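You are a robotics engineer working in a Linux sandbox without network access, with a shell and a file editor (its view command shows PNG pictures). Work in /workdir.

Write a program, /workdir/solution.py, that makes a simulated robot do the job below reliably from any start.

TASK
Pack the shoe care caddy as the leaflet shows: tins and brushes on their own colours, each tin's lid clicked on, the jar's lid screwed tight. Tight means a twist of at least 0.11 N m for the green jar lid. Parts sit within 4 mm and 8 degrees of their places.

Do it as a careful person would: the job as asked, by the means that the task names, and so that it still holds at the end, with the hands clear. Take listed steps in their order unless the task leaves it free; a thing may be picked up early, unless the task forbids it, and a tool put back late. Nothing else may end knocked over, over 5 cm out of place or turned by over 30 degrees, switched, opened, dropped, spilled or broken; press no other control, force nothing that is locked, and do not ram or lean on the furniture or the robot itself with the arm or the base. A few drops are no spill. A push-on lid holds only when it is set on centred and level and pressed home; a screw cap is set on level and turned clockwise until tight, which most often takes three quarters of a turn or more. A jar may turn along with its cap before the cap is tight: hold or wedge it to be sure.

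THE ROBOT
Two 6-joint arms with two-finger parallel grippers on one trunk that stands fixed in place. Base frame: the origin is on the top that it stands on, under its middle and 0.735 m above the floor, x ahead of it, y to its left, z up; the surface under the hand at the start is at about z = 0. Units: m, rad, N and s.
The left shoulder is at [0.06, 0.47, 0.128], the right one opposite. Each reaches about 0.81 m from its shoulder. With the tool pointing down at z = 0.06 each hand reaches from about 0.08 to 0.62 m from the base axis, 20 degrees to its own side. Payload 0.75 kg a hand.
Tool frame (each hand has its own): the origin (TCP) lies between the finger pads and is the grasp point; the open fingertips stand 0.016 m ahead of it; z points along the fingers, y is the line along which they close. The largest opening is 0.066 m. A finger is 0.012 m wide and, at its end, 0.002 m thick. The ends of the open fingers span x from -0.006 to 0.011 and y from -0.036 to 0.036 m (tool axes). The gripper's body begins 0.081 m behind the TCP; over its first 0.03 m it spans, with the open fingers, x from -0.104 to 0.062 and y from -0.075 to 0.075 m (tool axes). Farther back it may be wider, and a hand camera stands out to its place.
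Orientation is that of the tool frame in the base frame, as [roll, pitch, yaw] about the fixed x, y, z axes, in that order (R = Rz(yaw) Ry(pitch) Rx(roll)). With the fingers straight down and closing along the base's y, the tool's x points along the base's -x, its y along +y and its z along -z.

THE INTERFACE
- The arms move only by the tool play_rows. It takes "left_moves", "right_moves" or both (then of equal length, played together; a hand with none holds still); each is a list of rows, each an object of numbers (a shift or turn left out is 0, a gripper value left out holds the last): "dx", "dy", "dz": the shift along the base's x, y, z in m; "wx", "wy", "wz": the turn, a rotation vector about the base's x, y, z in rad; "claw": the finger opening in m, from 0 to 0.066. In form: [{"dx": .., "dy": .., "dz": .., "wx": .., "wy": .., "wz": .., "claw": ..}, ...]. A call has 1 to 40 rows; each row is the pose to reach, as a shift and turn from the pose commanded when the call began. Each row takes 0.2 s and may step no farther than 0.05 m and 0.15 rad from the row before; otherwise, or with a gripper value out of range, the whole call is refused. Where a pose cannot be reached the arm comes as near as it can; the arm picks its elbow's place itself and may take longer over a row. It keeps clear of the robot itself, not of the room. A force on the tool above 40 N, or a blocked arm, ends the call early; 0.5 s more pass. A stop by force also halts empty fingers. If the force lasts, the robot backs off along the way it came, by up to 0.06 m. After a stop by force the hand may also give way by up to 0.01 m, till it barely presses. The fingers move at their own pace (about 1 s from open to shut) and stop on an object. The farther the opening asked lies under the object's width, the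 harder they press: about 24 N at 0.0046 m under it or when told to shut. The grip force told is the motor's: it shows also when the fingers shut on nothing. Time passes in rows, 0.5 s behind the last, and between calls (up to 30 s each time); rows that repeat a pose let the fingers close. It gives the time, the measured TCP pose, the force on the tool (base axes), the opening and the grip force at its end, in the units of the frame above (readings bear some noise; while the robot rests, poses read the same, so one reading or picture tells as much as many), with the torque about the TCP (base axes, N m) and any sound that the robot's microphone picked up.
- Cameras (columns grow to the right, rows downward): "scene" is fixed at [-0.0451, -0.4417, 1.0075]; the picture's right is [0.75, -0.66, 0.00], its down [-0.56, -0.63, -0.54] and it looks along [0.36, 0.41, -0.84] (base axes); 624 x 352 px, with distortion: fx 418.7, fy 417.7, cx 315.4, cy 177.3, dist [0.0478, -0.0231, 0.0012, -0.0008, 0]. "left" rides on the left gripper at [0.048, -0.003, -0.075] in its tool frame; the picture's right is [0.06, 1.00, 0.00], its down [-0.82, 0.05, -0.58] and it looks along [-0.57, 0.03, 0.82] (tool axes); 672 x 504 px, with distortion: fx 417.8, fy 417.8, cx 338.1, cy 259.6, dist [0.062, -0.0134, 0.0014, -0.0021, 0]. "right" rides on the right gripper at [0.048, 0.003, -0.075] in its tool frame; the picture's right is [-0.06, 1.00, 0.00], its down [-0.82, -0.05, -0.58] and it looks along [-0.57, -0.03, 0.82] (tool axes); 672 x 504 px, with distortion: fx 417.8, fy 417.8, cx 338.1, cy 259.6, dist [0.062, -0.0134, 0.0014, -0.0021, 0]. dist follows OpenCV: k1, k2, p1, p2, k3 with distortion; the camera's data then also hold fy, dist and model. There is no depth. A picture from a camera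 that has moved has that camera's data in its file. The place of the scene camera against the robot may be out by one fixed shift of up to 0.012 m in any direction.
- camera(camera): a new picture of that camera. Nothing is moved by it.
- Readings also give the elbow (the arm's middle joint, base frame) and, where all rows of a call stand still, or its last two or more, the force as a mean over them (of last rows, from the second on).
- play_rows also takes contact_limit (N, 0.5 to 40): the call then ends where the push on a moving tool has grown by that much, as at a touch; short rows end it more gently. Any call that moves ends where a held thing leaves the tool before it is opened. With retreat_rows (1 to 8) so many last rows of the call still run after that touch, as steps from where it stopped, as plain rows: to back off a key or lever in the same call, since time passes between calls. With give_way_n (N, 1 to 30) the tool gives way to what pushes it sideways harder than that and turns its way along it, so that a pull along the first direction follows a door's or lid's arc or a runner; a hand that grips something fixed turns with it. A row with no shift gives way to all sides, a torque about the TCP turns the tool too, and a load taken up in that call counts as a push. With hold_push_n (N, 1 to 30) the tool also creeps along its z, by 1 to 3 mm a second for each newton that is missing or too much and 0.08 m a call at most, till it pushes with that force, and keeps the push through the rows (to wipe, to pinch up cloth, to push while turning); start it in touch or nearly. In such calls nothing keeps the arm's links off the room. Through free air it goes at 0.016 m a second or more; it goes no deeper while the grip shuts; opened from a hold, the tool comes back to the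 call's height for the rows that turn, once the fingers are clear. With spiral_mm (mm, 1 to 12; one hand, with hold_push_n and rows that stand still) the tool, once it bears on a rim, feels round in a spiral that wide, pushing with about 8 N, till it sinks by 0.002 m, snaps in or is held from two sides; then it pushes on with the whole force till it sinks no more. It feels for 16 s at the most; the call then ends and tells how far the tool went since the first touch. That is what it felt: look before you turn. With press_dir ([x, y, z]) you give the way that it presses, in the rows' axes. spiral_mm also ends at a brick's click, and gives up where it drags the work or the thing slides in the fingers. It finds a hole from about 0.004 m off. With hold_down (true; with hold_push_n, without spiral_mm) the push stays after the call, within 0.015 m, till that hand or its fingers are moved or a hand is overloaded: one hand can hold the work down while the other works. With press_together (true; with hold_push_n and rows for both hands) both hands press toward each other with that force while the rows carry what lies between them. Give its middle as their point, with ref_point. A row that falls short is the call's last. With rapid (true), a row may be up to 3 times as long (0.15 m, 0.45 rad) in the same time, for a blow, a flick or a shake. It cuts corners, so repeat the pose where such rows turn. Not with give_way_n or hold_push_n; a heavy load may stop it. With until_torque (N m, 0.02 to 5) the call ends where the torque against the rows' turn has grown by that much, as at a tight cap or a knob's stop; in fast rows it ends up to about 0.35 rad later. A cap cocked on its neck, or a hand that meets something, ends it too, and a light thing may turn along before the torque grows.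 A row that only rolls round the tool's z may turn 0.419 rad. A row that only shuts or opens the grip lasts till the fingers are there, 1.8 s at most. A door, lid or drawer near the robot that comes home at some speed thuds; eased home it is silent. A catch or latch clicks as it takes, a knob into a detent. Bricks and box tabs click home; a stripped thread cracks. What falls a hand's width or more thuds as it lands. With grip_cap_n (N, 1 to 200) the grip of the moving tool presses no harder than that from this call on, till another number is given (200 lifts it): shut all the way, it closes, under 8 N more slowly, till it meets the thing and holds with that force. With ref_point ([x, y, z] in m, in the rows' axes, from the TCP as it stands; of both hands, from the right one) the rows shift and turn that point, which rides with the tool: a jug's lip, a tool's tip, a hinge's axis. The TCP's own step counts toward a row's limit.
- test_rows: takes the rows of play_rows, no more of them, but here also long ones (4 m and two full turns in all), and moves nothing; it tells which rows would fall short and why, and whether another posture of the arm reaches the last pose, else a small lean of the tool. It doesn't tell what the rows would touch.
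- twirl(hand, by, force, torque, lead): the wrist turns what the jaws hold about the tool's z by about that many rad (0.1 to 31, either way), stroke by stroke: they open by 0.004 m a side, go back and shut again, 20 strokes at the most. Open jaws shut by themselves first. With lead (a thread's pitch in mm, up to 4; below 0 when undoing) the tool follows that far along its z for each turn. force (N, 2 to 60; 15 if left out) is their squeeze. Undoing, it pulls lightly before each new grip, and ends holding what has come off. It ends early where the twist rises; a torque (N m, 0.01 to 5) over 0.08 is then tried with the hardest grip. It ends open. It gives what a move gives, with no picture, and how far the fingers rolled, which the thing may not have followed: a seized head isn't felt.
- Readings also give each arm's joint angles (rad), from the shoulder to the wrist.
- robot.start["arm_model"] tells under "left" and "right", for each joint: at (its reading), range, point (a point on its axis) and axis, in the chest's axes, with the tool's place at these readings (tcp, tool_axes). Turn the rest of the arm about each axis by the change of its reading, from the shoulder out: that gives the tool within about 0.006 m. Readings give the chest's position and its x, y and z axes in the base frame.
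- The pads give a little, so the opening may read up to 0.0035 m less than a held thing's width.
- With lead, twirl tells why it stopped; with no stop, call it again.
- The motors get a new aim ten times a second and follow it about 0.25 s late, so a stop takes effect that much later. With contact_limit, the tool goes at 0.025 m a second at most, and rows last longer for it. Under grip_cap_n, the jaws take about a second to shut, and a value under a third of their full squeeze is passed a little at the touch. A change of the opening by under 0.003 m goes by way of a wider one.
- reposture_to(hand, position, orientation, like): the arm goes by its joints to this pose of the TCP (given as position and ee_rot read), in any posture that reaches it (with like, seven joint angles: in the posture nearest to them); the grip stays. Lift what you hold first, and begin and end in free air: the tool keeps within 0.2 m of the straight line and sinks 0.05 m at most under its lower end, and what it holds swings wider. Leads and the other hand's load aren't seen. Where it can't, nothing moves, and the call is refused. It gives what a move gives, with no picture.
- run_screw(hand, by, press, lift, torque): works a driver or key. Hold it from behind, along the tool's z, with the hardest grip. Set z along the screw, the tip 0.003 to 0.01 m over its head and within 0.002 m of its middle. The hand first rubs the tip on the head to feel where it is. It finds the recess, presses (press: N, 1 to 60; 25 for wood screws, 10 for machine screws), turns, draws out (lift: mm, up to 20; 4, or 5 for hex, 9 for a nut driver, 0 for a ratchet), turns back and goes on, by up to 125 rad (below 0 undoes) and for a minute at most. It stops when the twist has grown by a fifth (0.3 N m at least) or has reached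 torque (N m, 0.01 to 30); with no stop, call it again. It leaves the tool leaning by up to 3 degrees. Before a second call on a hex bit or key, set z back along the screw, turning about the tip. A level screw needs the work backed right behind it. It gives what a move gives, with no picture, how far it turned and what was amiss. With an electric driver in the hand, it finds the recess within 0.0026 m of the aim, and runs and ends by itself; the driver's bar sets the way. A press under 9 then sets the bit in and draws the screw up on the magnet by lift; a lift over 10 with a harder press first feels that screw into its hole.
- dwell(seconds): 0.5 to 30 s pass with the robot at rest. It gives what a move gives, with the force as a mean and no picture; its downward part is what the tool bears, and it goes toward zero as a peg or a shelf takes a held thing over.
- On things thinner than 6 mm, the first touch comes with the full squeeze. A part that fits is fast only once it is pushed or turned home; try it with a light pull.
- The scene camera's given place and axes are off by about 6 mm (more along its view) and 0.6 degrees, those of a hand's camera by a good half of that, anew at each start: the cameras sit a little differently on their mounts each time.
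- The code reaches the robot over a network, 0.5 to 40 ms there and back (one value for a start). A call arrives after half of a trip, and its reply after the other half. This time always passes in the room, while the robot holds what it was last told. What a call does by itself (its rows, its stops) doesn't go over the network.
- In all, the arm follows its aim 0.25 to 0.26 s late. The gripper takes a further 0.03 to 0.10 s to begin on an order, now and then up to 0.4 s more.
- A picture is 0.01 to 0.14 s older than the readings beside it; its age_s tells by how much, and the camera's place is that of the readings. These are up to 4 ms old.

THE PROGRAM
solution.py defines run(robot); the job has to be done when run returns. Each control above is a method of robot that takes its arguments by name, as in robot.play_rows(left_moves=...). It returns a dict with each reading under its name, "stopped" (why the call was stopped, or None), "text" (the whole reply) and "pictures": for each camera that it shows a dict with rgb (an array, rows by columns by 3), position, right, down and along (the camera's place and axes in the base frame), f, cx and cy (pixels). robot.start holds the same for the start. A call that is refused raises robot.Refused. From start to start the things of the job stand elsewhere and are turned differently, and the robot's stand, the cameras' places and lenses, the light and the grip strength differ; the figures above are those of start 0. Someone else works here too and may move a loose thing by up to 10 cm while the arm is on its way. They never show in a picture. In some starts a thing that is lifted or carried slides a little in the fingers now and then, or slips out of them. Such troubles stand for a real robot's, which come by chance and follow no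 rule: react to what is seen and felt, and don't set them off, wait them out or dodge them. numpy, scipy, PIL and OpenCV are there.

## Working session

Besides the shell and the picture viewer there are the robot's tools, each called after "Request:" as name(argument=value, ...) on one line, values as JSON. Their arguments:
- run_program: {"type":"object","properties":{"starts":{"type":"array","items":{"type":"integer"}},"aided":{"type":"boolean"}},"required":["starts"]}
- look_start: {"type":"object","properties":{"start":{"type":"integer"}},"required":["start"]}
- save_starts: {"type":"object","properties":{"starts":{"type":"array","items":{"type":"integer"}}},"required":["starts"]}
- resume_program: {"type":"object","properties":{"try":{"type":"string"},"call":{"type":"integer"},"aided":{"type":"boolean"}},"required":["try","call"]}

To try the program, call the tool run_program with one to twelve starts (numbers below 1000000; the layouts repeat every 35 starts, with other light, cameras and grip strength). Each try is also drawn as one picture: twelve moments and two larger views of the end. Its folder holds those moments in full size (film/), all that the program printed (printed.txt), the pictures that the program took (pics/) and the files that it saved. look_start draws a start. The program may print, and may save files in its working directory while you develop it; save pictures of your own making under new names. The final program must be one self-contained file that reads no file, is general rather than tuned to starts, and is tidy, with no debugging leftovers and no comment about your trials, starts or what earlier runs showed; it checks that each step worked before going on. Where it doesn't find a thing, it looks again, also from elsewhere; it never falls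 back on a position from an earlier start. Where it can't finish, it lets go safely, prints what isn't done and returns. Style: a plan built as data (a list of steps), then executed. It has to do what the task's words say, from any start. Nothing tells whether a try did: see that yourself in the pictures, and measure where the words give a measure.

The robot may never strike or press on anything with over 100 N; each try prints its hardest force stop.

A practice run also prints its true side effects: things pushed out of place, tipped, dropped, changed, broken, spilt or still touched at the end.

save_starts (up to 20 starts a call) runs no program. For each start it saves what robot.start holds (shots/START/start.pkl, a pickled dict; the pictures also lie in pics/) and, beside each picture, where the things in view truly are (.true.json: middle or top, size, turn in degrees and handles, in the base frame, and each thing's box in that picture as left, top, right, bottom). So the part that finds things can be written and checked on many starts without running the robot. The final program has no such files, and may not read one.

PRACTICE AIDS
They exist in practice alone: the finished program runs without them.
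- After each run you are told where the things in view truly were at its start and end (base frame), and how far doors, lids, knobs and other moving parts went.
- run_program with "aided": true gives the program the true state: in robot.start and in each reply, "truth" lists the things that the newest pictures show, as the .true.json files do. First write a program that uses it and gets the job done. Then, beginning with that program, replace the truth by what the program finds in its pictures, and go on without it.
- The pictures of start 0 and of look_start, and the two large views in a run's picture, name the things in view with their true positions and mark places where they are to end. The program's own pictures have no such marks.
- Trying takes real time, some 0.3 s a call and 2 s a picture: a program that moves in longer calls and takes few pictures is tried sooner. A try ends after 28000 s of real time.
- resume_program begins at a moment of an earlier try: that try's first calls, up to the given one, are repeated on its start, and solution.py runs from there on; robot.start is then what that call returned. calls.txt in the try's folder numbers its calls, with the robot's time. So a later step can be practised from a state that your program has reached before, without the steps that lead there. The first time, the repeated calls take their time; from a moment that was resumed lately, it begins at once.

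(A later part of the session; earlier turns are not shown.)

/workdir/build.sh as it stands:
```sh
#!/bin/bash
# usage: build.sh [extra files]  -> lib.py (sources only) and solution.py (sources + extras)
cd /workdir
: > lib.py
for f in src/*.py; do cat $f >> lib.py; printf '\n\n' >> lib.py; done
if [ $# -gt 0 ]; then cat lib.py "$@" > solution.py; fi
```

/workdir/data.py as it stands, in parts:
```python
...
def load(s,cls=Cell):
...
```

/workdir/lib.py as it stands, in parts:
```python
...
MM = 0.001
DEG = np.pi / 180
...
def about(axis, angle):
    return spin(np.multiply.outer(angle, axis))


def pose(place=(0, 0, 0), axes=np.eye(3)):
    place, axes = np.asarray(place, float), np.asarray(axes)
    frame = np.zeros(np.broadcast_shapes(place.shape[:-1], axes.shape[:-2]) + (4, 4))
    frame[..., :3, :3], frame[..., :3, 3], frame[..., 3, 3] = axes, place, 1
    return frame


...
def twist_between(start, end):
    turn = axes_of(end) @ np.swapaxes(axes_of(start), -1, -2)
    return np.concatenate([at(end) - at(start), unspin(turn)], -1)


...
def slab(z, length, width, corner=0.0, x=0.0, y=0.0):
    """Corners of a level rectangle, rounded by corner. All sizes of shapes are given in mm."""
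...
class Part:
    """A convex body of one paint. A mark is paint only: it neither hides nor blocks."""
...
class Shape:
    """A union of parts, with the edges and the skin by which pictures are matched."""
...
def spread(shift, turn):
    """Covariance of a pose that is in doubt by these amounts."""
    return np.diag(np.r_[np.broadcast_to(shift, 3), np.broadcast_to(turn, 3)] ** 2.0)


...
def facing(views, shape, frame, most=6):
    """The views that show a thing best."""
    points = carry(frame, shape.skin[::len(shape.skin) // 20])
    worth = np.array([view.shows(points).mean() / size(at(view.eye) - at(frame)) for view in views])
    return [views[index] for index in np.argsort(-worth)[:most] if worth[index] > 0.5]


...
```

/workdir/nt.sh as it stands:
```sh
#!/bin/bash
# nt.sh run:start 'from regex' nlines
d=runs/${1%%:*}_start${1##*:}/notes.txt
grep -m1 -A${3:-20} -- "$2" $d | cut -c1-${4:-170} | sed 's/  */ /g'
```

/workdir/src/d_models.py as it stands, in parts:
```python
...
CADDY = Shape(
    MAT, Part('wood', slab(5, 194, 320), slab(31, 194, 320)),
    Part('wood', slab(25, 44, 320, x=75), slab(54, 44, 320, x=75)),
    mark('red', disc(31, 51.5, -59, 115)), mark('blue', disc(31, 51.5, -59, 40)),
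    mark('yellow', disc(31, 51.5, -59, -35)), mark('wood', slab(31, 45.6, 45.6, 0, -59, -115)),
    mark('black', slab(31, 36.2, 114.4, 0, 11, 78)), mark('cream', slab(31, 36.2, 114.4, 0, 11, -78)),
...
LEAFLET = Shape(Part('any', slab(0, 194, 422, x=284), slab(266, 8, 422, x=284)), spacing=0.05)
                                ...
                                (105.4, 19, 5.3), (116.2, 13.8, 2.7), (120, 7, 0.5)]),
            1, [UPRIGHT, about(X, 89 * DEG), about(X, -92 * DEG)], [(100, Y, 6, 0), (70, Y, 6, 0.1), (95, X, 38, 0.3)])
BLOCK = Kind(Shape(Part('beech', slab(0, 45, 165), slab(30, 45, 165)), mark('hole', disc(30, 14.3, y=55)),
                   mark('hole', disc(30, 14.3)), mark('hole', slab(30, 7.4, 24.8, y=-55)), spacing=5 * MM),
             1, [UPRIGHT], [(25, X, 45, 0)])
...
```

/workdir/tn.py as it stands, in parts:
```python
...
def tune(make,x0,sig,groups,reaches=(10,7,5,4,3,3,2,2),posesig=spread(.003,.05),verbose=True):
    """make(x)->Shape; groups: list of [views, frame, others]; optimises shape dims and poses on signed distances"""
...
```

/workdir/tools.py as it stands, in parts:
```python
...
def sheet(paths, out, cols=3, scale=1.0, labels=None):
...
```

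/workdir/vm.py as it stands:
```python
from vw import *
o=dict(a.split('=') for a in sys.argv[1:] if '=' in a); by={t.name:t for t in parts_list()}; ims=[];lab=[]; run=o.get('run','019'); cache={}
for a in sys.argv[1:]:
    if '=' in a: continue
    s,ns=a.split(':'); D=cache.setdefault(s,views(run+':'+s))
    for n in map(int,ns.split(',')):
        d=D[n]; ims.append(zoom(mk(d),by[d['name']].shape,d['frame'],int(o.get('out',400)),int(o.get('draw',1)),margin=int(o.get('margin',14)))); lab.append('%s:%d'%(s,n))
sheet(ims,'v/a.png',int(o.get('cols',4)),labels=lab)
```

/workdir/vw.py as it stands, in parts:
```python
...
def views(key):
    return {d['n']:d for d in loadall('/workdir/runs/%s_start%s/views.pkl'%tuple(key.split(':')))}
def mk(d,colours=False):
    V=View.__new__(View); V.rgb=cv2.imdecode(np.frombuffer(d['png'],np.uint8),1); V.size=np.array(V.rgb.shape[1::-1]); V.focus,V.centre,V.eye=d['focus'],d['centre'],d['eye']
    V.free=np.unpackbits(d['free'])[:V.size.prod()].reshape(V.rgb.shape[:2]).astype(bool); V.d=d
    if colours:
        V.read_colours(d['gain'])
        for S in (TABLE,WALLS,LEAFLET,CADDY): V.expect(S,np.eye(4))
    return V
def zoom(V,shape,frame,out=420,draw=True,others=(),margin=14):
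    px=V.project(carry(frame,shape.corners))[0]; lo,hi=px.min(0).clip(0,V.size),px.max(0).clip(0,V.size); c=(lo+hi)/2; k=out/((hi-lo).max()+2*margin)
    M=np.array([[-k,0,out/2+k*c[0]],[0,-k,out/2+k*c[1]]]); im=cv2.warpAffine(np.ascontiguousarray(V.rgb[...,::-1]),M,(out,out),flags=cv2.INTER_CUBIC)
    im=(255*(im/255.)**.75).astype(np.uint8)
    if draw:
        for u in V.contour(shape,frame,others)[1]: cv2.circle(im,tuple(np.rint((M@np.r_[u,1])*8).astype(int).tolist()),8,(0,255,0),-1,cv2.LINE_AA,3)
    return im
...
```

```bash
cd /workdir && sed -i 's/\[(100, Y, 6, 0), (70, Y, 6, 0.1), (95, X, 38, 0.3)\]/[(95, X, 38, 0), (100, Y, 6, 2)]/' src/d_models.py && python3 - <<'E'
import json
T=json.load(open('truth_all.json'))
for k,v in T.items():
    v=v if isinstance(v,list) else v.get('things',v)
    h=[t for t in v if t['name']=='pocket horn']
    if not h or h[0]['tilt']!=2: print(k,h, len(v))
E
./nt.sh 019:42 "STEP place black brush" 75 150 | grep -vE "held p(4[0-9]|5[0-9]|6)" | head -50
```

```text
26 [] 16
 327 886 STEP place black brush
 327 886 LEG black brush right 1.61 from [-125.4 -252.6 7.9] z [ 7.2 -49.5 -86.6] to home
 330 893 refit p54 black brush cad 0.92 sh 0.97 od 2.45 move [-1.2 1. -4.9 -3.2 29.9 5.2] err [-0. 0.5 -5. ] tilt 2/0
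 332 899 at grip [-0.9 -1.1 0.2 -0.8 -1.6 6.6]
 333 901 closed 39.00 40.00 32.60
 338 920 lower 15.00 miss [ 2.7 -0.7 -16.8 -3.3 -6.7 4.9] tool [2. 0. 0.1]
 340 923 lower 15.00 miss [ 1.2 -0.3 -16.4 -1.7 -6.3 -2.6] tool [ 1. -0.2 -1.5]
 342 927 lower 4.00 miss [ 0.9 0.2 -5.4 1. -3.3 -2.4] tool [ 0.8 0.2 -1.5]
 344 929 down [ 0.4 1.2 -0.2 1.9 -3.6 -0.8]
 347 934 refit p59 black brush cad 0.90 sh 0.67 od 0.02 move [ 3.2 1.5 -2.6 38.8 26.1 15.8] err [0.9 0.7 0.3] tilt 7/0
 347 934 LEG black brush right 3.22 from [13.7 78.3 22.4] z [ 6.6 73.4 -67.6] to home
 350 944 refit p60 black brush cad 0.97 sh 0.75 od 0.29 move [ -0.4 0.7 -2.2 -19.3 32.9 1.4] err [ 1. 1.7 -1.9] tilt 5/0
 353 954 at grip [-1.3 0.8 0.3 -1. 0.9 4.8]
 354 955 closed 39.40 40.00 32.90
 358 965 lower 15.00 miss [ 2.5 -1.3 -16.6 -0.4 -18.2 3.3] tool [ 2. -0.5 -0.4]
 360 969 lower 15.00 miss [ 0.7 0.3 -16. 2. -14. 0.3] tool [ 0.4 0.5 -0.8]
 362 973 lower 4.00 miss [-1. 0.7 -6.6 6.5 8.3 7.9] tool [-0.7 0.3 -2.4]
 364 975 down [-0.2 0.9 -3.3 33.1 10. 21.4]
 366 978 down [-0.5 1.4 -3.3 62.3 17.7 31.2]
 368 982 lower 15.00 miss [ 0.5 -0.6 -16.4 1. 7. 0.4] tool [ 0.5 -0.4 -1. ]
 370 985 lower 4.00 miss [-0.4 0.2 -6.2 20. 7.3 9.1] tool [-0.3 -0.1 -2. ]
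 372 988 down [ 0.7 0.2 -5.7 26.1 8.2 15.4]
 374 990 down [ 0.5 -0.8 -8.2 4.7 10.3 15.1]
 376 994 held p70 black brush cad 0.90 sh 0.25 od 0.54 move [-0.1 0.7 -0.6 2.9 8.9 1.5] err [0.4 2.8 3.7] tilt 8/9
 376 994 lower 4.00 miss [ 0.3 -1. -10. -10.1 -5.6 -4. ] tool [ 0.3 -0. -6.6]
 378 997 held p71 black brush cad 0.94 sh 0.37 od 0.81 move [ 0.4 0.4 0.3 -6.3 -13.4 7.1] err [0.5 3.5 3.6] tilt 9/10
 378 997 lower 4.00 miss [-0.1 -0.5 -9. 3.2 15.6 -7.4] tool [ 0.4 0. -4.7]
 380 1001 held p72 black brush cad 0.95 sh 0.45 od 0.85 move [ 0.2 -0. -0.8 -11.4 4.6 -1. ] err [0.5 3.4 2.8] tilt 8/9
 380 1001 lower 4.00 miss [ -1.9 -0.3 -10.2 5.1 -0.1 7.8] tool [-1.5 -0.2 -7. ]
 382 1005 held p73 black brush cad 0.93 sh 0.40 od 0.98 move [ 0.3 -0.1 0.1 -11.5 -3.5 -3.4] err [0.2 3.5 2.5] tilt 8/9
 382 1005 lower 4.00 miss [-0.6 0.8 -7.9 17.1 4.1 6.6] tool [-0.3 0.6 -3.8]
 384 1008 held p74 black brush cad 0.96 sh 0.41 od 1.25 move [ 0.1 -0.2 -0. -22.7 -3.1 0.9] err [1.2 4.4 2.8] tilt 8/9
 384 1008 lower 4.00 miss [-0.5 1.1 -7.2 28.4 -3. 4.6] tool [-0.5 0.7 -3.3]
 386 1011 held p75 black brush cad 0.93 sh 0.51 od 1.45 move [ -0. -1. -0.7 -35.1 2.6 -5.9] err [1.4 3.5 1.7] tilt 8/9
 386 1011 down [-0.6 1.3 -6.1 48.1 -9.7 22. ]
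 388 1013 held p76 black brush cad 0.94 sh 0.48 od 1.59 move [ 0.1 -0.3 -0.2 -22.6 8.2 -3.4] err [1.1 4.1 1.5] tilt 8/9
 388 1013 down [ -1.2 0.8 -5.9 52.9 -15.8 31.4]
 390 1017 held p77 black brush cad 0.97 sh 0.51 od 1.63 move [-0.1 0.4 0.6 11. 2.3 -4.8] err [1.4 4.6 2.7] tilt 8/8
 390 1017 lower 15.00 miss [ 1.4 -0.7 -17. -9.5 -6.2 0.5] tool [ 1.2 -0.4 -1.5]
 392 1021 held p78 black brush cad 0.94 sh 0.56 od 1.74 move [ 0.2 -0.4 -0.2 -15.2 0.1 -6.6] err [1.3 4. 2.6] tilt 8/9
 392 1021 lower 4.00 miss [-0.6 0.2 -9. 9.1 -0.3 6.1] tool [-0.5 -0. -5. ]
 394 1025 held p79 black brush cad 0.86 sh 0.42 od 1.36 move [ 0.3 0.5 -0.4 21. -2.8 0.6] err [1.3 4.3 2.4] tilt 8/8
 394 1025 lower 4.00 miss [ 0.4 -1.8 -10.8 -30. -1.2 -3.5] tool [ 0.5 -1. -7.1]
 396 1029 held p80 black brush cad 0.86 sh 0.42 od 1.39 move [ 0.2 -0.1 -0.6 -5. -0.1 -4.2] err [1.8 3.8 1.5] tilt 8/9
 396 1029 lower 4.00 miss [-1.1 0.3 -8.9 3.8 0.2 3.6] tool [-0.9 0.2 -5.4]
 398 1032 held p81 black brush cad 0.94 sh 0.37 od 1.13 move [ 0.4 -0.2 -1.4 -6.3 -6.4 -3.8] err [ 1.7 3.9 -0.3] tilt 9/9
 398 1032 lower 4.00 miss [-1.3 -0.9 -9.1 2. 9.3 0.9] tool [-0.8 -0.9 -6.4]
 400 1036 held p82 black brush cad 0.92 sh 0.34 od 1.05 move [ 0.2 -0.5 -1.1 -19.9 -0.8 -2.9] err [ 2. 3.1 -0.8] tilt 8/8
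 400 1036 lower 4.00 miss [ 0.6 0.2 -8.6 18.3 1. 0.6] tool [ 0.8 -0.2 -5.7]
 400 1036 TROUBLE black brush does not go in
```

```bash
cd /workdir && ./nt.sh 019:59 "STEP place black brush" 75 165 | head -64
```

```text
 240 633 STEP place black brush
 240 633 LEG black brush right 2.60 from [ -95.8 -284.2 8. ] z [ 0. 0.2 -100. ] to [-225. -40. 0.]
 242 639 refit p60 black brush cad 0.87 sh 0.93 od 2.64 move [ 0.5 1.6 -3.3 -37. 16.7 -4.3] err [ 1. 2. -3.3] tilt 2/0
 244 646 at grip [-0.5 0.6 0.3 -3.2 0.5 5.7]
 245 647 closed 39.10 40.00 30.00
 249 660 held p61 black brush cad 0.86 sh 0.92 od 2.44 move [ 0.8 0.2 0.3 5. -25.2 -1.8] err [ 1.8 0.9 -1.9] tilt 2/2
 249 660 lower 6.00 miss [-1.3 1.2 -5.1 3.6 26. 1.5] tool [-0.5 1. 1.2]
 251 663 held p62 black brush cad 0.00 sh 0.94 od 2.42 move [ 0.2 -0.1 0.1 -0.6 -4.8 -1.6] err [ 2. 1.4 -1.9] tilt 0/1
 251 663 lower -1.50 miss [-1.1 -0.5 0.9 -2.7 6.1 4. ] tool [-0.9 -0.4 -0.5]
 254 668 refit p63 black brush cad 0.97 sh 0.92 od 2.10 move [-1.6 -0.9 -1.5 -2.7 41.1 -8.2] err [ 1. 0.6 -2.3] tilt 2/0
 254 668 LEG black brush left 1.11 from [-225.5 -40.4 -2.3] z [ -3.5 0. -99.9] to home
 257 680 refit p64 black brush cad 0.86 sh 0.97 od 1.90 move [ 1.9 -0.3 -2.2 -2. -24.8 6.2] err [ 2.5 0.3 -4.5] tilt 1/0
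 260 689 at grip [ 0.9 -0.7 -1. 0.3 -1.7 -1.1]
 261 690 closed 39.10 40.00 29.90
 265 704 held p65 black brush cad 0.70 sh 0.85 od 0.83 move [ -0.5 0.6 1.6 -10.6 3.2 2.2] err [ 0.4 2.6 -2.7] tilt 8/8
 265 704 lower 15.00 miss [ 1.2 -1.4 -16.7 15.3 -1.6 2.2] tool [ 0.8 -0.9 -0.1]
 267 708 held p66 black brush cad 0.63 sh 0.81 od 0.62 move [ -0.1 -0.7 0.3 -16.6 8. -8.6] err [ 1.7 3. -1.8] tilt 8/8
 267 708 lower 4.00 miss [ 1. 1.3 -6.5 16.7 -7.5 6.5] tool [ 0.9 0.6 -2.2]
 269 710 held p67 black brush cad 0.91 sh 0.92 od 0.57 move [-0.5 1.4 0.2 0.7 15.5 -0.4] err [ 0.5 3.6 -3.1] tilt 7/7
 269 710 down [ 1.3 0.9 -5.2 26.7 -13.7 7.7]
 271 712 held p68 black brush cad 0.89 sh 0.96 od 0.58 move [-0.4 0.4 0.1 9.3 14.6 1. ] err [ 0.3 3.5 -3.2] tilt 7/7
 271 712 down [ 0.6 1. -5.2 31.3 -15.5 6.4]
 273 716 held p69 black brush cad 0.96 sh 0.91 od 0.63 move [ -0.2 -0.5 -0. -28.9 6.3 -6.6] err [ 0.2 3.8 -2.6] tilt 8/8
 273 716 lower 4.00 miss [ 0.5 0.7 -5.7 28.3 -6.3 5.1] tool [ 0.3 0.2 -1.8]
 275 718 held p70 black brush cad 0.76 sh 0.71 od 0.34 move [ 0.2 -1. -0. -74.5 -7.4 -13.6] err [ 0.4 4.7 -3.2] tilt 10/10
 275 718 down [ 0.2 1.1 -1.3 109.4 6.4 14.7]
 277 720 held p71 black brush cad 0.92 sh 0.92 od 0.37 move [-0. 0.4 0.1 -0.1 -2.9 -1.1] err [ 0.5 4.8 -3.2] tilt 11/11
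 277 720 down [ -0.1 1.2 -1.3 116.4 14.9 20.9]
 280 725 refit p72 black brush cad 0.93 sh 0.86 od -0.27 move [ 1.4 2.1 -0.9 37.3 63.8 13.1] err [ 1. 6.2 -1.9] tilt 7/5
 280 725 LEG black brush left 2.42 from [12.5 78.9 25.2] z [ 8.7 -33.5 -93.8] to home
 283 734 refit p73 black brush cad 0.91 sh 0.81 od 0.65 move [ -0.4 -5.1 -0.4 -31.7 20.1 -11.3] err [ 0.9 1.7 -2.4] tilt 8/5
 286 744 at grip [ 0.8 -0.7 -0.8 -3.2 -3.3 3.7]
 287 746 closed 39.50 40.00 29.50
 291 755 held p74 black brush cad 0.91 sh 0.87 od 1.16 move [-0.2 -2.1 0.7 4. 11.5 8.8] err [ 0.1 0.7 -1.6] tilt 7/4
 291 755 lower 15.00 miss [ 0.8 1.2 -14.8 -4.3 -10.4 -10.6] tool [ 0.6 -0.9 0.9]
 293 759 held p75 black brush cad 0.82 sh 0.94 od 0.92 move [-0.3 -1.1 0.3 -1.6 14.5 -9.1] err [ 0.8 -0.7 -1.2] tilt 7/5
 293 759 lower 4.00 miss [ 0. 1.8 -6.2 8.4 -11.7 9.5] tool [-0.2 0.5 -1.8]
 295 761 held p76 black brush cad 0.88 sh 0.92 od 0.75 move [-0.4 -3. -0.8 17.5 10. -3.3] err [ 0.6 -4.3 -2.7] tilt 7/5
 295 761 down [ -0.6 3.2 1.3 -4.9 -18.7 9.2]
 298 766 refit p77 black brush cad 0.92 sh 0.78 od 0.35 move [ 0.6 -3.8 -2.3 -15. 59.9 1.9] err [ 0.2 -6.8 -0.9] tilt 4/0
 298 766 LEG second dauber left 1.30 from [76.2 69.8 20.9] z [ 0.6 -0.4 -100. ] to [-135. -20. 8.]
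 301 778 refit p78 second dauber cad 0.91 sh 0.67 od 2.68 move [-1.8 -0.3 1.4 5.3 8.3 4.7] err [-0.4 0.4 0.3] tilt 0/0
 304 787 at grip [ 0.6 -1.2 0.6 -3.3 0.2 2.2]
 305 789 closed 23.90 25.00 30.00
 309 802 held p79 second dauber cad 0.96 sh 0.76 od 2.23 move [ 0.3 0.4 2.4 -0.8 -3.7 0.4] err [-0.4 0.4 -0.1] tilt 0/0
 309 802 lower 6.00 miss [-1.7 -2.5 -8.9 -2.1 2. 0. ] tool [-1.6 -1.8 -0.5]
 311 806 held p80 second dauber cad 0.98 sh 0.76 od 1.99 move [-0.1 -0. 0.3 -1.3 0.2 0.8] err [ 0.1 0.2 -0.3] tilt 0/0
 311 806 lower 6.00 miss [-0.2 1. -6.7 3.6 2.4 0. ] tool [-0. 0.7 -0.4]
 313 810 held p81 second dauber cad 0.96 sh 0.75 od 2.06 move [-0.2 0.3 0.1 2.4 1.5 0.9] err [ 0.1 -0.1 0.4] tilt 0/0
 313 810 lower -1.50 miss [ 1. 1.4 -0.4 4.3 -2.5 0. ] tool [ 0.7 0.9 -1.8]
 316 814 refit p82 second dauber cad 0.94 sh 0.69 od 2.69 move [ 0.8 0.2 -0.4 3.5 -2.6 -8.7] err [-0.2 -0.1 -0. ] tilt 0/0
 316 814 LEG black brush left 1.63 from [12.3 71. 21.1] z [ 6.1 -1.1 -99.8] to home
 318 821 refit p83 black brush cad 0.95 sh 0.84 od 0.00 move [ 0.1 0.9 0.3 18.3 -5.5 1.8] err [ 0.2 -6.2 -0.6] tilt 4/0
 321 831 at grip [-0.3 0.3 -0.1 -0.7 -1.3 -1.5]
 322 832 closed 39.10 40.00 29.90
 324 838 STOPPED stopped in row 11 (left hand): the held thing left the tool; the commanded pose is now the measured one
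 324 838 TROUBLE stopped in row 11 (left hand): the held thing left the tool; the commanded pose is now the measured one
 325 840 STEP place second dauber
 325 840 LEG second dauber left 0.20 from [-135.2 -21.1 8. ] z [ -0. -0.1 -100. ] to home
 328 848 refit p84 second dauber cad 0.97 sh 0.71 od 2.57 move [-0.1 -0.2 -0. 0.2 0.4 10.6] err [-0.2 -0.3 -0. ] tilt 0/0
 331 858 at grip [ 0.4 1.7 -0.7 5. -0.3 -0.1]
 332 859 closed 23.90 25.00 30.60
 336 870 held p85 second dauber cad 0.82 sh 0.70 od 1.63 move [ 1.1 1.6 -0.3 5.4 -9.1 -0.3] err [0.1 0.6 0.4] tilt 1/1
 336 870 lower 38.00 miss [ -1.7 -1.6 -38.4 0.3 11.8 0. ] tool [-0.3 -0.6 -0.8]
```

```bash
cd /workdir && ./build.sh && python3 vm.py run=019 42:54,55,59,60 59:60,66,72,77 out=480 margin=6
```

```text
(no output)
```

View /workdir/v/a.png

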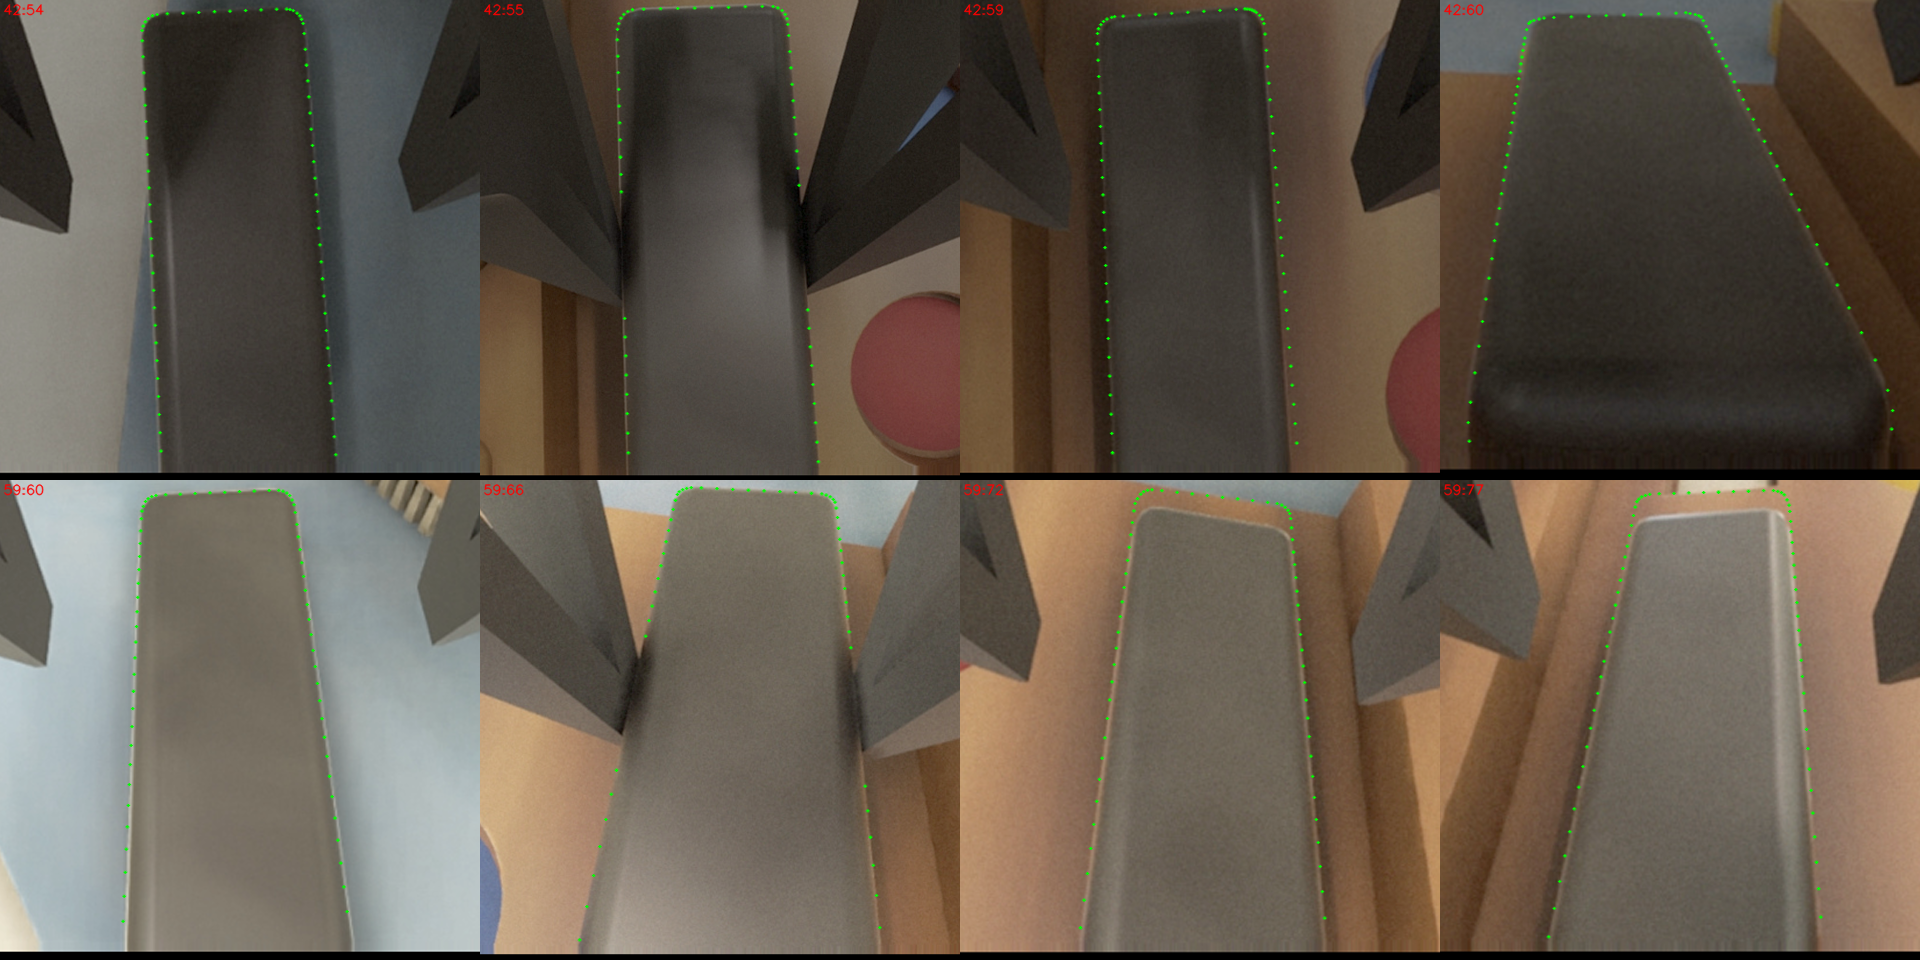

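```bash
cd /workdir && cat > ls_v.py <<'E'
from vw import *
import collections,os
for p in sorted(glob.glob('runs/*/views.pkl')):
    k=p.split('/')[1].replace('_start',':'); D=views(k); c=collections.defaultdict(list)
    for n,d in D.items():
        if sys.argv[1] in d['name']: c[d['name'][:5]+' '+d['tag']].append(n)
    if c: print(k,{a:(b if len(b)<9 else '%d..%d'%(b[0],b[-1])) for a,b in c.items()})
E
python3 ls_v.py "brush"; python3 - <<'E'
from vw import *
D=views('012:8'); print([(n,d['name']) for n,d in D.items()][::6]); D=views('012:3'); print([(n,d['name']) for n,d in D.items()][::6])
E
```

```text
012:3 {'black refit': [266, 314, 315, 333, 334, 384], 'black held': '267..383', 'beige refit': [385, 404], 'beige held': '386..403'}
019:42 {'black refit': [54, 59, 60, 86], 'black held': '55..85'}
019:46 {'beige refit': [50, 54], 'beige held': [51, 52, 53], 'beige review': [167]}
019:59 {'black refit': [60, 63, 64, 72, 73, 77, 83], 'black held': '61..76', 'beige refit': [89, 97], 'beige held': [90, 91, 92, 93, 94, 95, 96], 'beige review': [191]}
[(1, 'horn')]
[(1, 'horn'), (7, 'first dauber'), (13, 'first dauber'), (19, 'first dauber'), (25, 'second dauber'), (31, 'second dauber'), (37, 'second dauber'), (43, 'second dauber'), (49, 'second dauber'), (55, 'second dauber'), (61, 'second dauber'), (67, 'second dauber'), (73, 'second dauber'), (79, 'second dauber'), (85, 'second dauber'), (91, 'second dauber'), (97, 'second dauber'), (103, 'second dauber'), (109, 'second dauber'), (115, 'second dauber'), (121, 'second dauber'), (127, 'second dauber'), (133, 'second dauber'), (139, 'eraser'), (145, 'eraser'), (151, 'eraser'), (157, 'eraser'), (163, 'eraser'), (169, 'eraser'), (175, 'eraser'), (181, 'eraser'), (187, 'eraser'), (193, 'eraser'), (199, 'eraser'), (205, 'eraser'),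 (211, 'eraser'), (217, 'eraser'), (223, 'eraser'), (229, 'eraser'), (235, 'eraser'), (241, 'eraser'), (247, 'eraser'), (253, 'eraser'), (259, 'stick'), (265, 'stick'), (271, 'black brush'), (277, 'black brush'), (283, 'black brush'), (289, 'black brush'), (295, 'black brush'), (301, 'black brush'), (307, 'black brush'), (313, 'black brush'), (319, 'black brush'), (325, 'black brush'), (331, 'black brush'), (337, 'black brush'), (343, 'black brush'), (349, 'black brush'), (355, 'black brush'), (361, 'black brush'), (367, 'black brush'), (373, 'black brush'), (379, 'black brush'), (385, 'beige brush'), (391, 'beige brush'), (397, 'beige brush'), (403, 'beige brush'), (409, 'red tin'), (415, 'red tin'), (421, 'red lid'), (427, 'jar lid')]
```

```bash
cd /workdir && cat data.py | head -60; cat f11.py | head -40
```

```text
import pickle,cv2,numpy as np,sys,json
import lib
from lib import *
np.set_printoptions(linewidth=200,suppress=True,precision=1)
STARTS=[0,1,2,3,5,6,8,9,12,21,27,29]
TN={'first dauber':'dauber brush','second dauber':'dauber brush','horn':'pocket horn','eraser':'suede eraser','stick':'proofing stick','black brush':'black travel brush','beige brush':'beige travel brush','jar':'shoe cream jar','jar lid':'green jar lid','block':'drying block'}
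for c in('red','blue','yellow'): TN[c+' tin']=c+' wax tin'; TN[c+' lid']=c+' wax lid'
def setq(A,q):
    z=np.zeros(7); z[REAL_JOINTS]=q*A.mirror; A.reply=dict(A.reply,**{A.side+'_joint angles':z})
def pic(d,c):
    p=dict(d['pictures'][c]); p['rgb']=cv2.imdecode(np.frombuffer(p['png'],np.uint8),1)[...,::-1].copy(); return p
def load(s,cls=Cell):
    D=f'runs/011_start{s}/'; log=pickle.load(open(D+'log.pkl','rb')); sv=pickle.load(open(D+'survey.pkl','rb'))
    class R: start=dict(log[0],pictures={c:pic(log[0],c) for c in log[0]['pictures']})
    C=cls(R()); by={A.side:A for A in C.arms}
    for A,e in zip(C.arms,sv['errors']): A.model.errors=e
    for v in sv['views']:
        A=by[v['side']]; exp=A.model.expect(v['q'])[0]; V=View(pic(log[v['i']],A.side),v['eye'] if v['share']>.75 else exp); V.side=A.side; V.miss=twist_between(exp,V.eye); V.share=v['share']; V.q,V.oq=v['q'],v['oq']
        T=V.eye@inverse(A.model.mount); V.block([carry(T,(c+Y*.033)*[1,k,1]) for c in FINGER for k in(1,-1)]); A.gain=v['gain']; V.read_colours(A.gain); C.views.append(V)
    for A in C.arms:
        px=[[],[],[]]; vs=[V for V in C.views if V.side==A.side]
        for V in vs:
            lab=np.zeros(V.cells.shape,int)
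            for S in (TABLE,LEAFLET,CADDY):
                p,f=V.expect(S,np.eye(4)); lab[f]=p[f]
            for k in range(3): px[k].append(V.colours[(lab==k+1)&V.usable&(V.depth<.55)][::7])
        A.gain=np.exp(np.mean([np.log(np.array(c)/np.median(np.vstack(p),0)) for c,p in zip([(205,197,175),(130,139,138),(148,100,62)],px)],0))
        for V in vs: V.read_colours(A.gain)
    L,R=C.arms; off=(L.shoulder-L.model.base+R.shoulder-R.model.base)/2
    C.off=np.array([min((.358,.308),key=lambda x:abs(x-off[0])),min((.042,-.008),key=lambda x:abs(x-off[1])),0]); T={}
    for d in log:
        for t in d.get('truth') or []: T[t['name'],tuple(t['centre'])]=dict(t,c=np.array(t['centre'])-C.off)
    C.truth=list(T.values()); C.bodies=C.furniture
    return C
from data import *
import time
for s in map(int,sys.argv[1:]):
    C=load(s); t0=time.time(); txt=''
    for A in C.arms:
        own=[V for V in C.views if V.side==A.side]; A.gain=matched_gain(own)
        for V in own:
            V.read_colours(A.gain)
            for b in C.furniture(): V.expect(*b)
    for least,count in((1.05,3),(.9,4),(.75,6)): d=C.recognise(C.views,least,count)
    for th in C.things:
        if th.frame is None: continue
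        m=carry(th.frame,th.shape.middle[None])[0]; t=min([t for t in C.truth if t['name']==TN[th.name]],key=lambda t:size(m-t['c'])); e=size(m-t['c'])*1e3; tl=np.arccos(th.frame[2,2].clip(-1,1))/DEG
        if e>2.5 or abs(tl-t['tilt'])>4: txt+=' | %s e%.0f tilt %.0f/%d'%(th.name,e,tl,t['tilt'])
    print(s,'time %.0f'%(time.time()-t0),'missing',[t.name for t in C.missing()],['%.2f'%g.merit for g in d],txt,flush=True)
```

```bash
cd /workdir && cat > t_brush.py <<'E'
from tn import *
import data
def make(x):
    L,W,r,top,rt,rw,bot,rb,bl,bw=x; lv=[]
    for a in (0,30,60,90): lv.append((top-rt*(1-np.sin(a*DEG)),rw*(1-np.cos(a*DEG))))
    for a in (0,45,90): lv.append((bot+rb*(1-np.sin(a*DEG)),rb*(1-np.cos(a*DEG))))
    return Shape(Part('black',*(slab(z,L-2*i,W-2*i,max(r-i,1)) for z,i in lv)),Part('soot',slab(0,bl,bw),slab(bot+1,bl,bw)),spacing=4*MM)
G=[];PS=[]; which=sys.argv[1]; nm=which+' travel brush'; SC=[(LEAFLET,np.eye(4)),(CADDY,pose(-.5*MM*Z))]
def tp(t,c): return pose(c*[1,1,0]+[0,0,t['foot_top_z'][0]],about(Z,t['yaw']*DEG))
for s in (1,2,5,6,8,9,12,21,27,29):
    C=data.load(s)
    for t in C.truth:
        if t['name']==nm and t['tilt']==0:
            F=tp(t,t['c']); vs=[V for V in facing(C.views,BLOCK.shape,F,8) if V.share>.85][:4]
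            if vs: G.append([vs,F,SC]); PS.append(spread([.001,.001,.0002],[.002,.002,.02]))
            break
ns=len(G)
for k,nn in {'012:3':[266,314,315,333,385,404],'019:42':[54,59,60,86],'019:46':[50,54],'019:59':[60,63,64,77,83,89,97]}.items():
    D=views(k)
    for n in nn:
        d=D[n]; t=[t for t in d['truth'] if t['name']==nm]
        if d['name'].startswith(which) and t and t[0]['tilt']==0 and d['cad']>.8:
            G.append([[mk(d)],tp(t[0],np.array(t[0]['centre'])-d['off']),SC]); PS.append(spread([.001,.001,.0004],[.003,.003,.02]))
x0=[120,40,4.5,34,3.5,3.5,18,3,111,34]
x,Fs=tune(make,x0,[.3,.2,2,.3,2,2,1,1,2,1],G,(6,5,4,3,3,2,2),np.array(PS)); S=make(x)
print(np.array([twist_between(g[1],F)*1e3 for g,F in zip(G,Fs)])[ns:])
ims=[zoom(g[0][0],S,F,380,True,SC,6) for g,F in zip(G,Fs)]
sheet((ims[:5]+ims[ns:ns+5]),'v/%s.png'%which,5)
E
export OMP_NUM_THREADS=1; python3 t_brush.py black > /tmp/a.txt & python3 t_brush.py beige; wait; cat /tmp/a.txt; python3 -c "
import cv2,numpy as np
cv2.imwrite('v/a.png',np.vstack([cv2.imread('v/black.png'),cv2.imread('v/beige.png')]))"
```

```text
x [119.98, 40.04, 6.74, 33.93, 5.1, 5.72, 18.62, 4.15, 111.21, 32.81] 
sd [0.13, 0.08, 0.19, 0.22, 0.39, 0.57, 0.34, 0.46, 0.26, 0.14] rms 0.28
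[[ 0.3  0.   0.1  0.5  0.2  2.9]
 [-0.1  0.4  0.   0.  -0.  -0.4]
 [ 0.2 -0.1  0.2  0.6  0.1  0.3]
 [ 0.7  0.2  0.4 -0.3  0.1  0.2]
 [ 0.5 -1.8  0.3 -1.   0.2 -0.3]]
x [119.72, 39.64, 6.47, 34.01, 6.96, 5.52, 18.42, 3.82, 110.55, 32.57] 
sd [0.13, 0.07, 0.21, 0.15, 0.25, 0.34, 0.3, 0.4, 0.21, 0.13] rms 0.34
[[ 0.3  0.2 -0.5  0.5  0.5 -6.1]
 [ 0.7 -0.   0.5 -0.2  0.1  5. ]
 [ 0.6 -0.7  0.6 -3.5 -0.4  5.6]
 [ 0.4  0.7 -0.4  0.   0.   8.9]
 [ 0.   0.3  0.2  0.1  0.5 -6.3]
 [ 0.3  0.4  0.  -0.1  0.8 -5.9]
 [ 0.2  0.2  0.4  0.6  0.1 -2.1]
 [ 0.1  1.5  1.   0.4  0.2 -6.7]]
```

View /workdir/v/a.png

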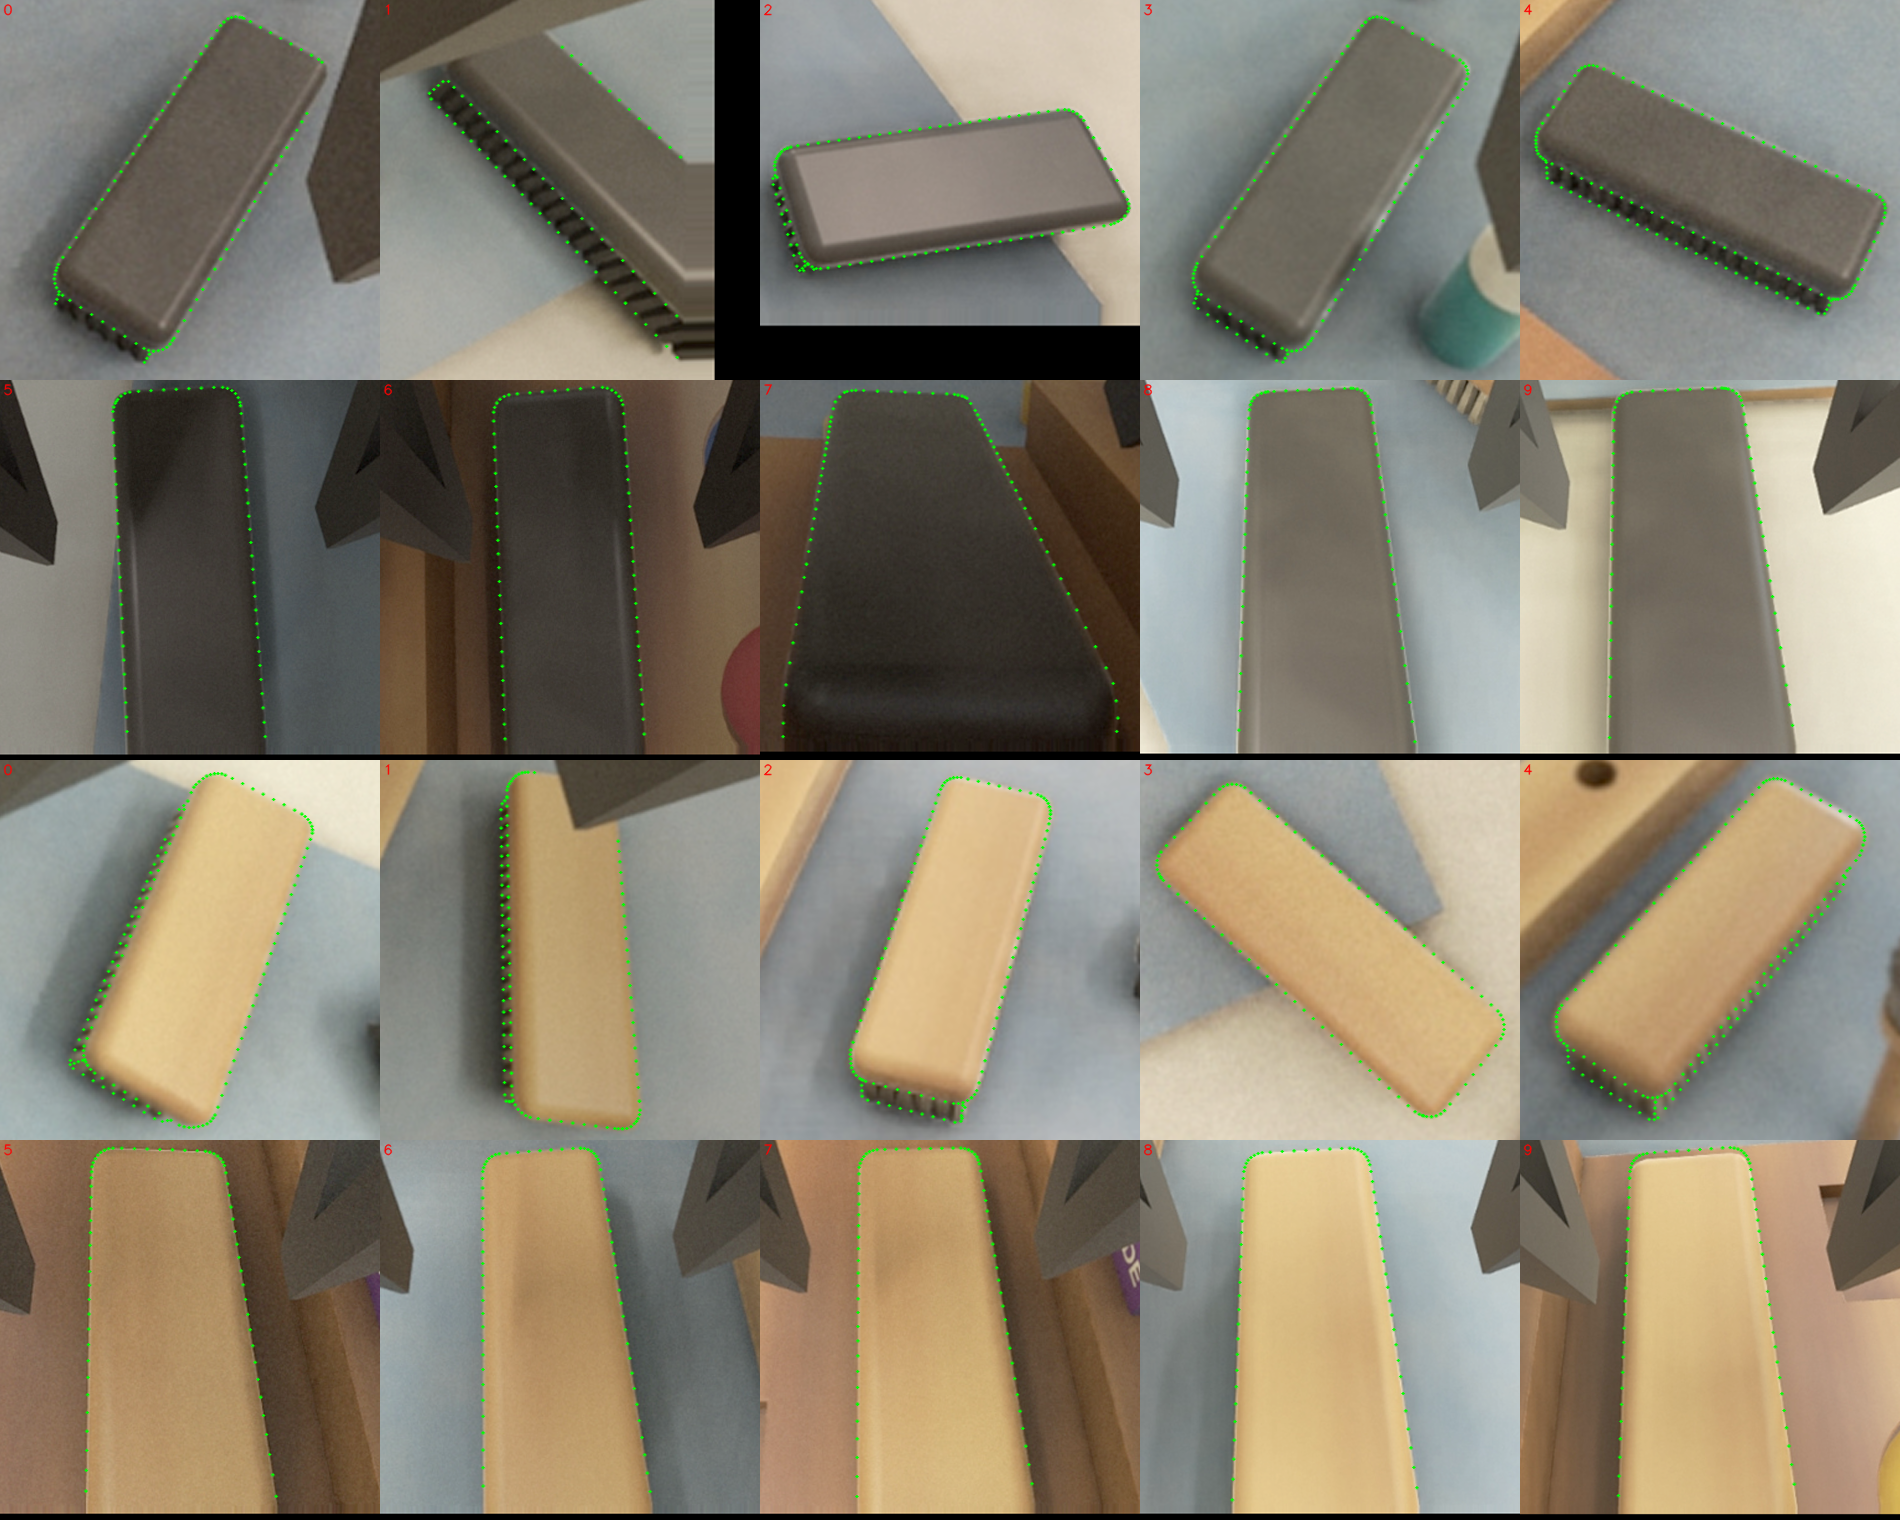

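```bash
cd /workdir && python3 - <<'E'
import json
T=json.load(open('truth_all.json'))
print([(t['name'][:9],t['centre']) for t in T['26'] if t['name'][:3] in('dau','dry','poc','pro','sue')], len(T['25']))
E
grep -m1 -A14 "LEG yellow tin" runs/019_start37/notes.txt | cut -c1-165 | sed 's/  */ /g'; grep -A14 -m1 "STEP place yellow tin" runs/019_start59/notes.txt | cut -c1-165 | sed 's/  */ /g'; grep -h "closed" runs/019*/notes.txt | awk '{print $5, $4}' | sort -n | awk '{a[$1]=a[$1]" "$2} END{for(k in a) print k":"a[k]}' | sed 's/0 / /g' | cut -c1-260
```

```text
[('dauber br', [0.539, -0.268, 0.052]), ('dauber br', [0.459, -0.396, 0.06]), ('suede era', [0.221, -0.314, 0.037]), ('proofing ', [0.579, -0.33, 0.013])] 16
 104 292 LEG yellow tin left 0.46 from [-162.3 465.7 0. ] z [ -0.2 0.1 -100. ] to home
 106 301 refit p17 yellow tin cad 0.59 sh 0.84 od 2.37 move [ 0. -0.7 0.1 -2. -4.9 -11.8] err [ 0.7 -1. 0.1] tilt 0/0
 111 311 at grip [-2.2 -2. 13.1 -6.6 12.7 8.4]
 112 312 closed 0.00 50.00 25.50
 112 312 TROUBLE yellow tin is not in the fingers
 113 314 STEP place yellow tin
 117 324 LEG yellow tin left 0.46 from [-160.5 464.2 -0.1] z [ 0. -0. -100.] to home
 119 330 refit p18 yellow tin cad 0.72 sh 0.90 od 2.38 move [-1.2 0.9 0.2 -1.8 -2.8 4.8] err [ 1.2 -0.8 0.2] tilt 0/0
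 124 336 at grip [-1.4 -1.8 25.7 -8.7 17.2 11.6]
 125 337 closed 0.00 50.00 25.80
 125 337 TROUBLE yellow tin is not in the fingers
 126 339 STEP place yellow tin
 130 349 LEG yellow tin left 0.43 from [-161.1 465.8 -0.1] z [ -0.1 -0.1 -100. ] to home
 132 355 refit p19 yellow tin cad 0.63 sh 0.85 od 2.35 move [-0.9 -0.7 0.2 -0.8 -3. 16.6] err [ 1. -0.9 0.1] tilt 0/0
 137 362 at grip [ -2.9 -3.6 19. -11.3 19.1 25.1]
 826 2131 STEP place yellow tin
 826 2131 LEG yellow tin left 0.58 from [-161.2 308.7 5.7] z [ -2.3 -6.6 -99.8] to home
 828 2139 refit p108 yellow tin cad 0.95 sh 0.89 od 1.90 move [-0.4 0.6 -0.9 7.7 14.8 14.6] err [ 0. 0.3 -0.5] tilt 12/13
 833 2147 at grip [-2.2 3.6 17.4 15.2 17. 7. ]
 834 2149 closed 0.00 50.00 23.60
 834 2149 TROUBLE yellow tin is not in the fingers
 835 2150 STEP place yellow tin
 843 2175 LEG yellow tin left 0.58 from [-161.5 308.9 5.2] z [ -2.8 12.8 -99.1] to home
 846 2183 refit p109 yellow tin cad 1.00 sh 0.79 od 2.31 move [ 0.2 0.2 0.5 3. -14.8 -17.2] err [0.3 0. 0.4] tilt 13/13
 848 2190 at grip [-0.8 0.7 -0.3 0.5 -3.4 -5.4]
 849 2191 closed 48.30 50.00 30.10
 854 2208 held p110 yellow tin cad 0.74 sh 0.81 od 0.15 move [ 0.4 -0.1 -0.7 4.4 2.9 4. ] err [ 1.5 1.2 -0.3] tilt 0/1
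 854 2208 lower 15.00 miss [ -1.5 0.8 -14.7 -0.5 -4.6 0. ] tool [-1.1 0.6 -0.4]
 856 2212 held p111 yellow tin cad 0.86 sh 0.93 od 0.53 move [-0.3 0.5 0.4 10.1 5.5 0.6] err [0.7 0.7 0.5] tilt 1/1
 856 2212 lower 4.00 miss [ 0.3 -0.8 -5.5 -10.2 -1.6 0. ] tool [ 0.1 -0.3 -1.1]
25.00: 23.0 23.0 23.2 23.4 23.4 23.4 23.6 23.7 23.8 23.8 23.8 23.9 23.9 23.9 23.9 23.9 23.9 24.0 24.0 24.0 24.0 24.0 24.1 24.1 24.1 24.1 24.1 24.1 24.2 24.2 24.3 24.4 24.50
44.00: 43.0 43.2 43.30
6.00: 5.60
40.00: 39.0 39.0 39.0 39.0 39.1 39.1 39.1 39.1 39.3 39.4 39.50
20.00: 19.00
13.00: 11.2 11.2 11.5 11.6 11.60
41.00: 39.7 39.8 39.90
39.00: 36.50
26.00: 24.3 24.6 24.80
7.00: 5.3 5.6 5.6 5.6 5.8 5.8 5.9 6.0 6.10
50.00: 0.0 0.0 0.0 0.0 0.0 0.0 47.8 47.9 48.0 48.3 48.3 48.5 48.5 48.80
53.60: 52.5 52.7 52.8 52.8 52.8 53.1 53.2 53.50
```

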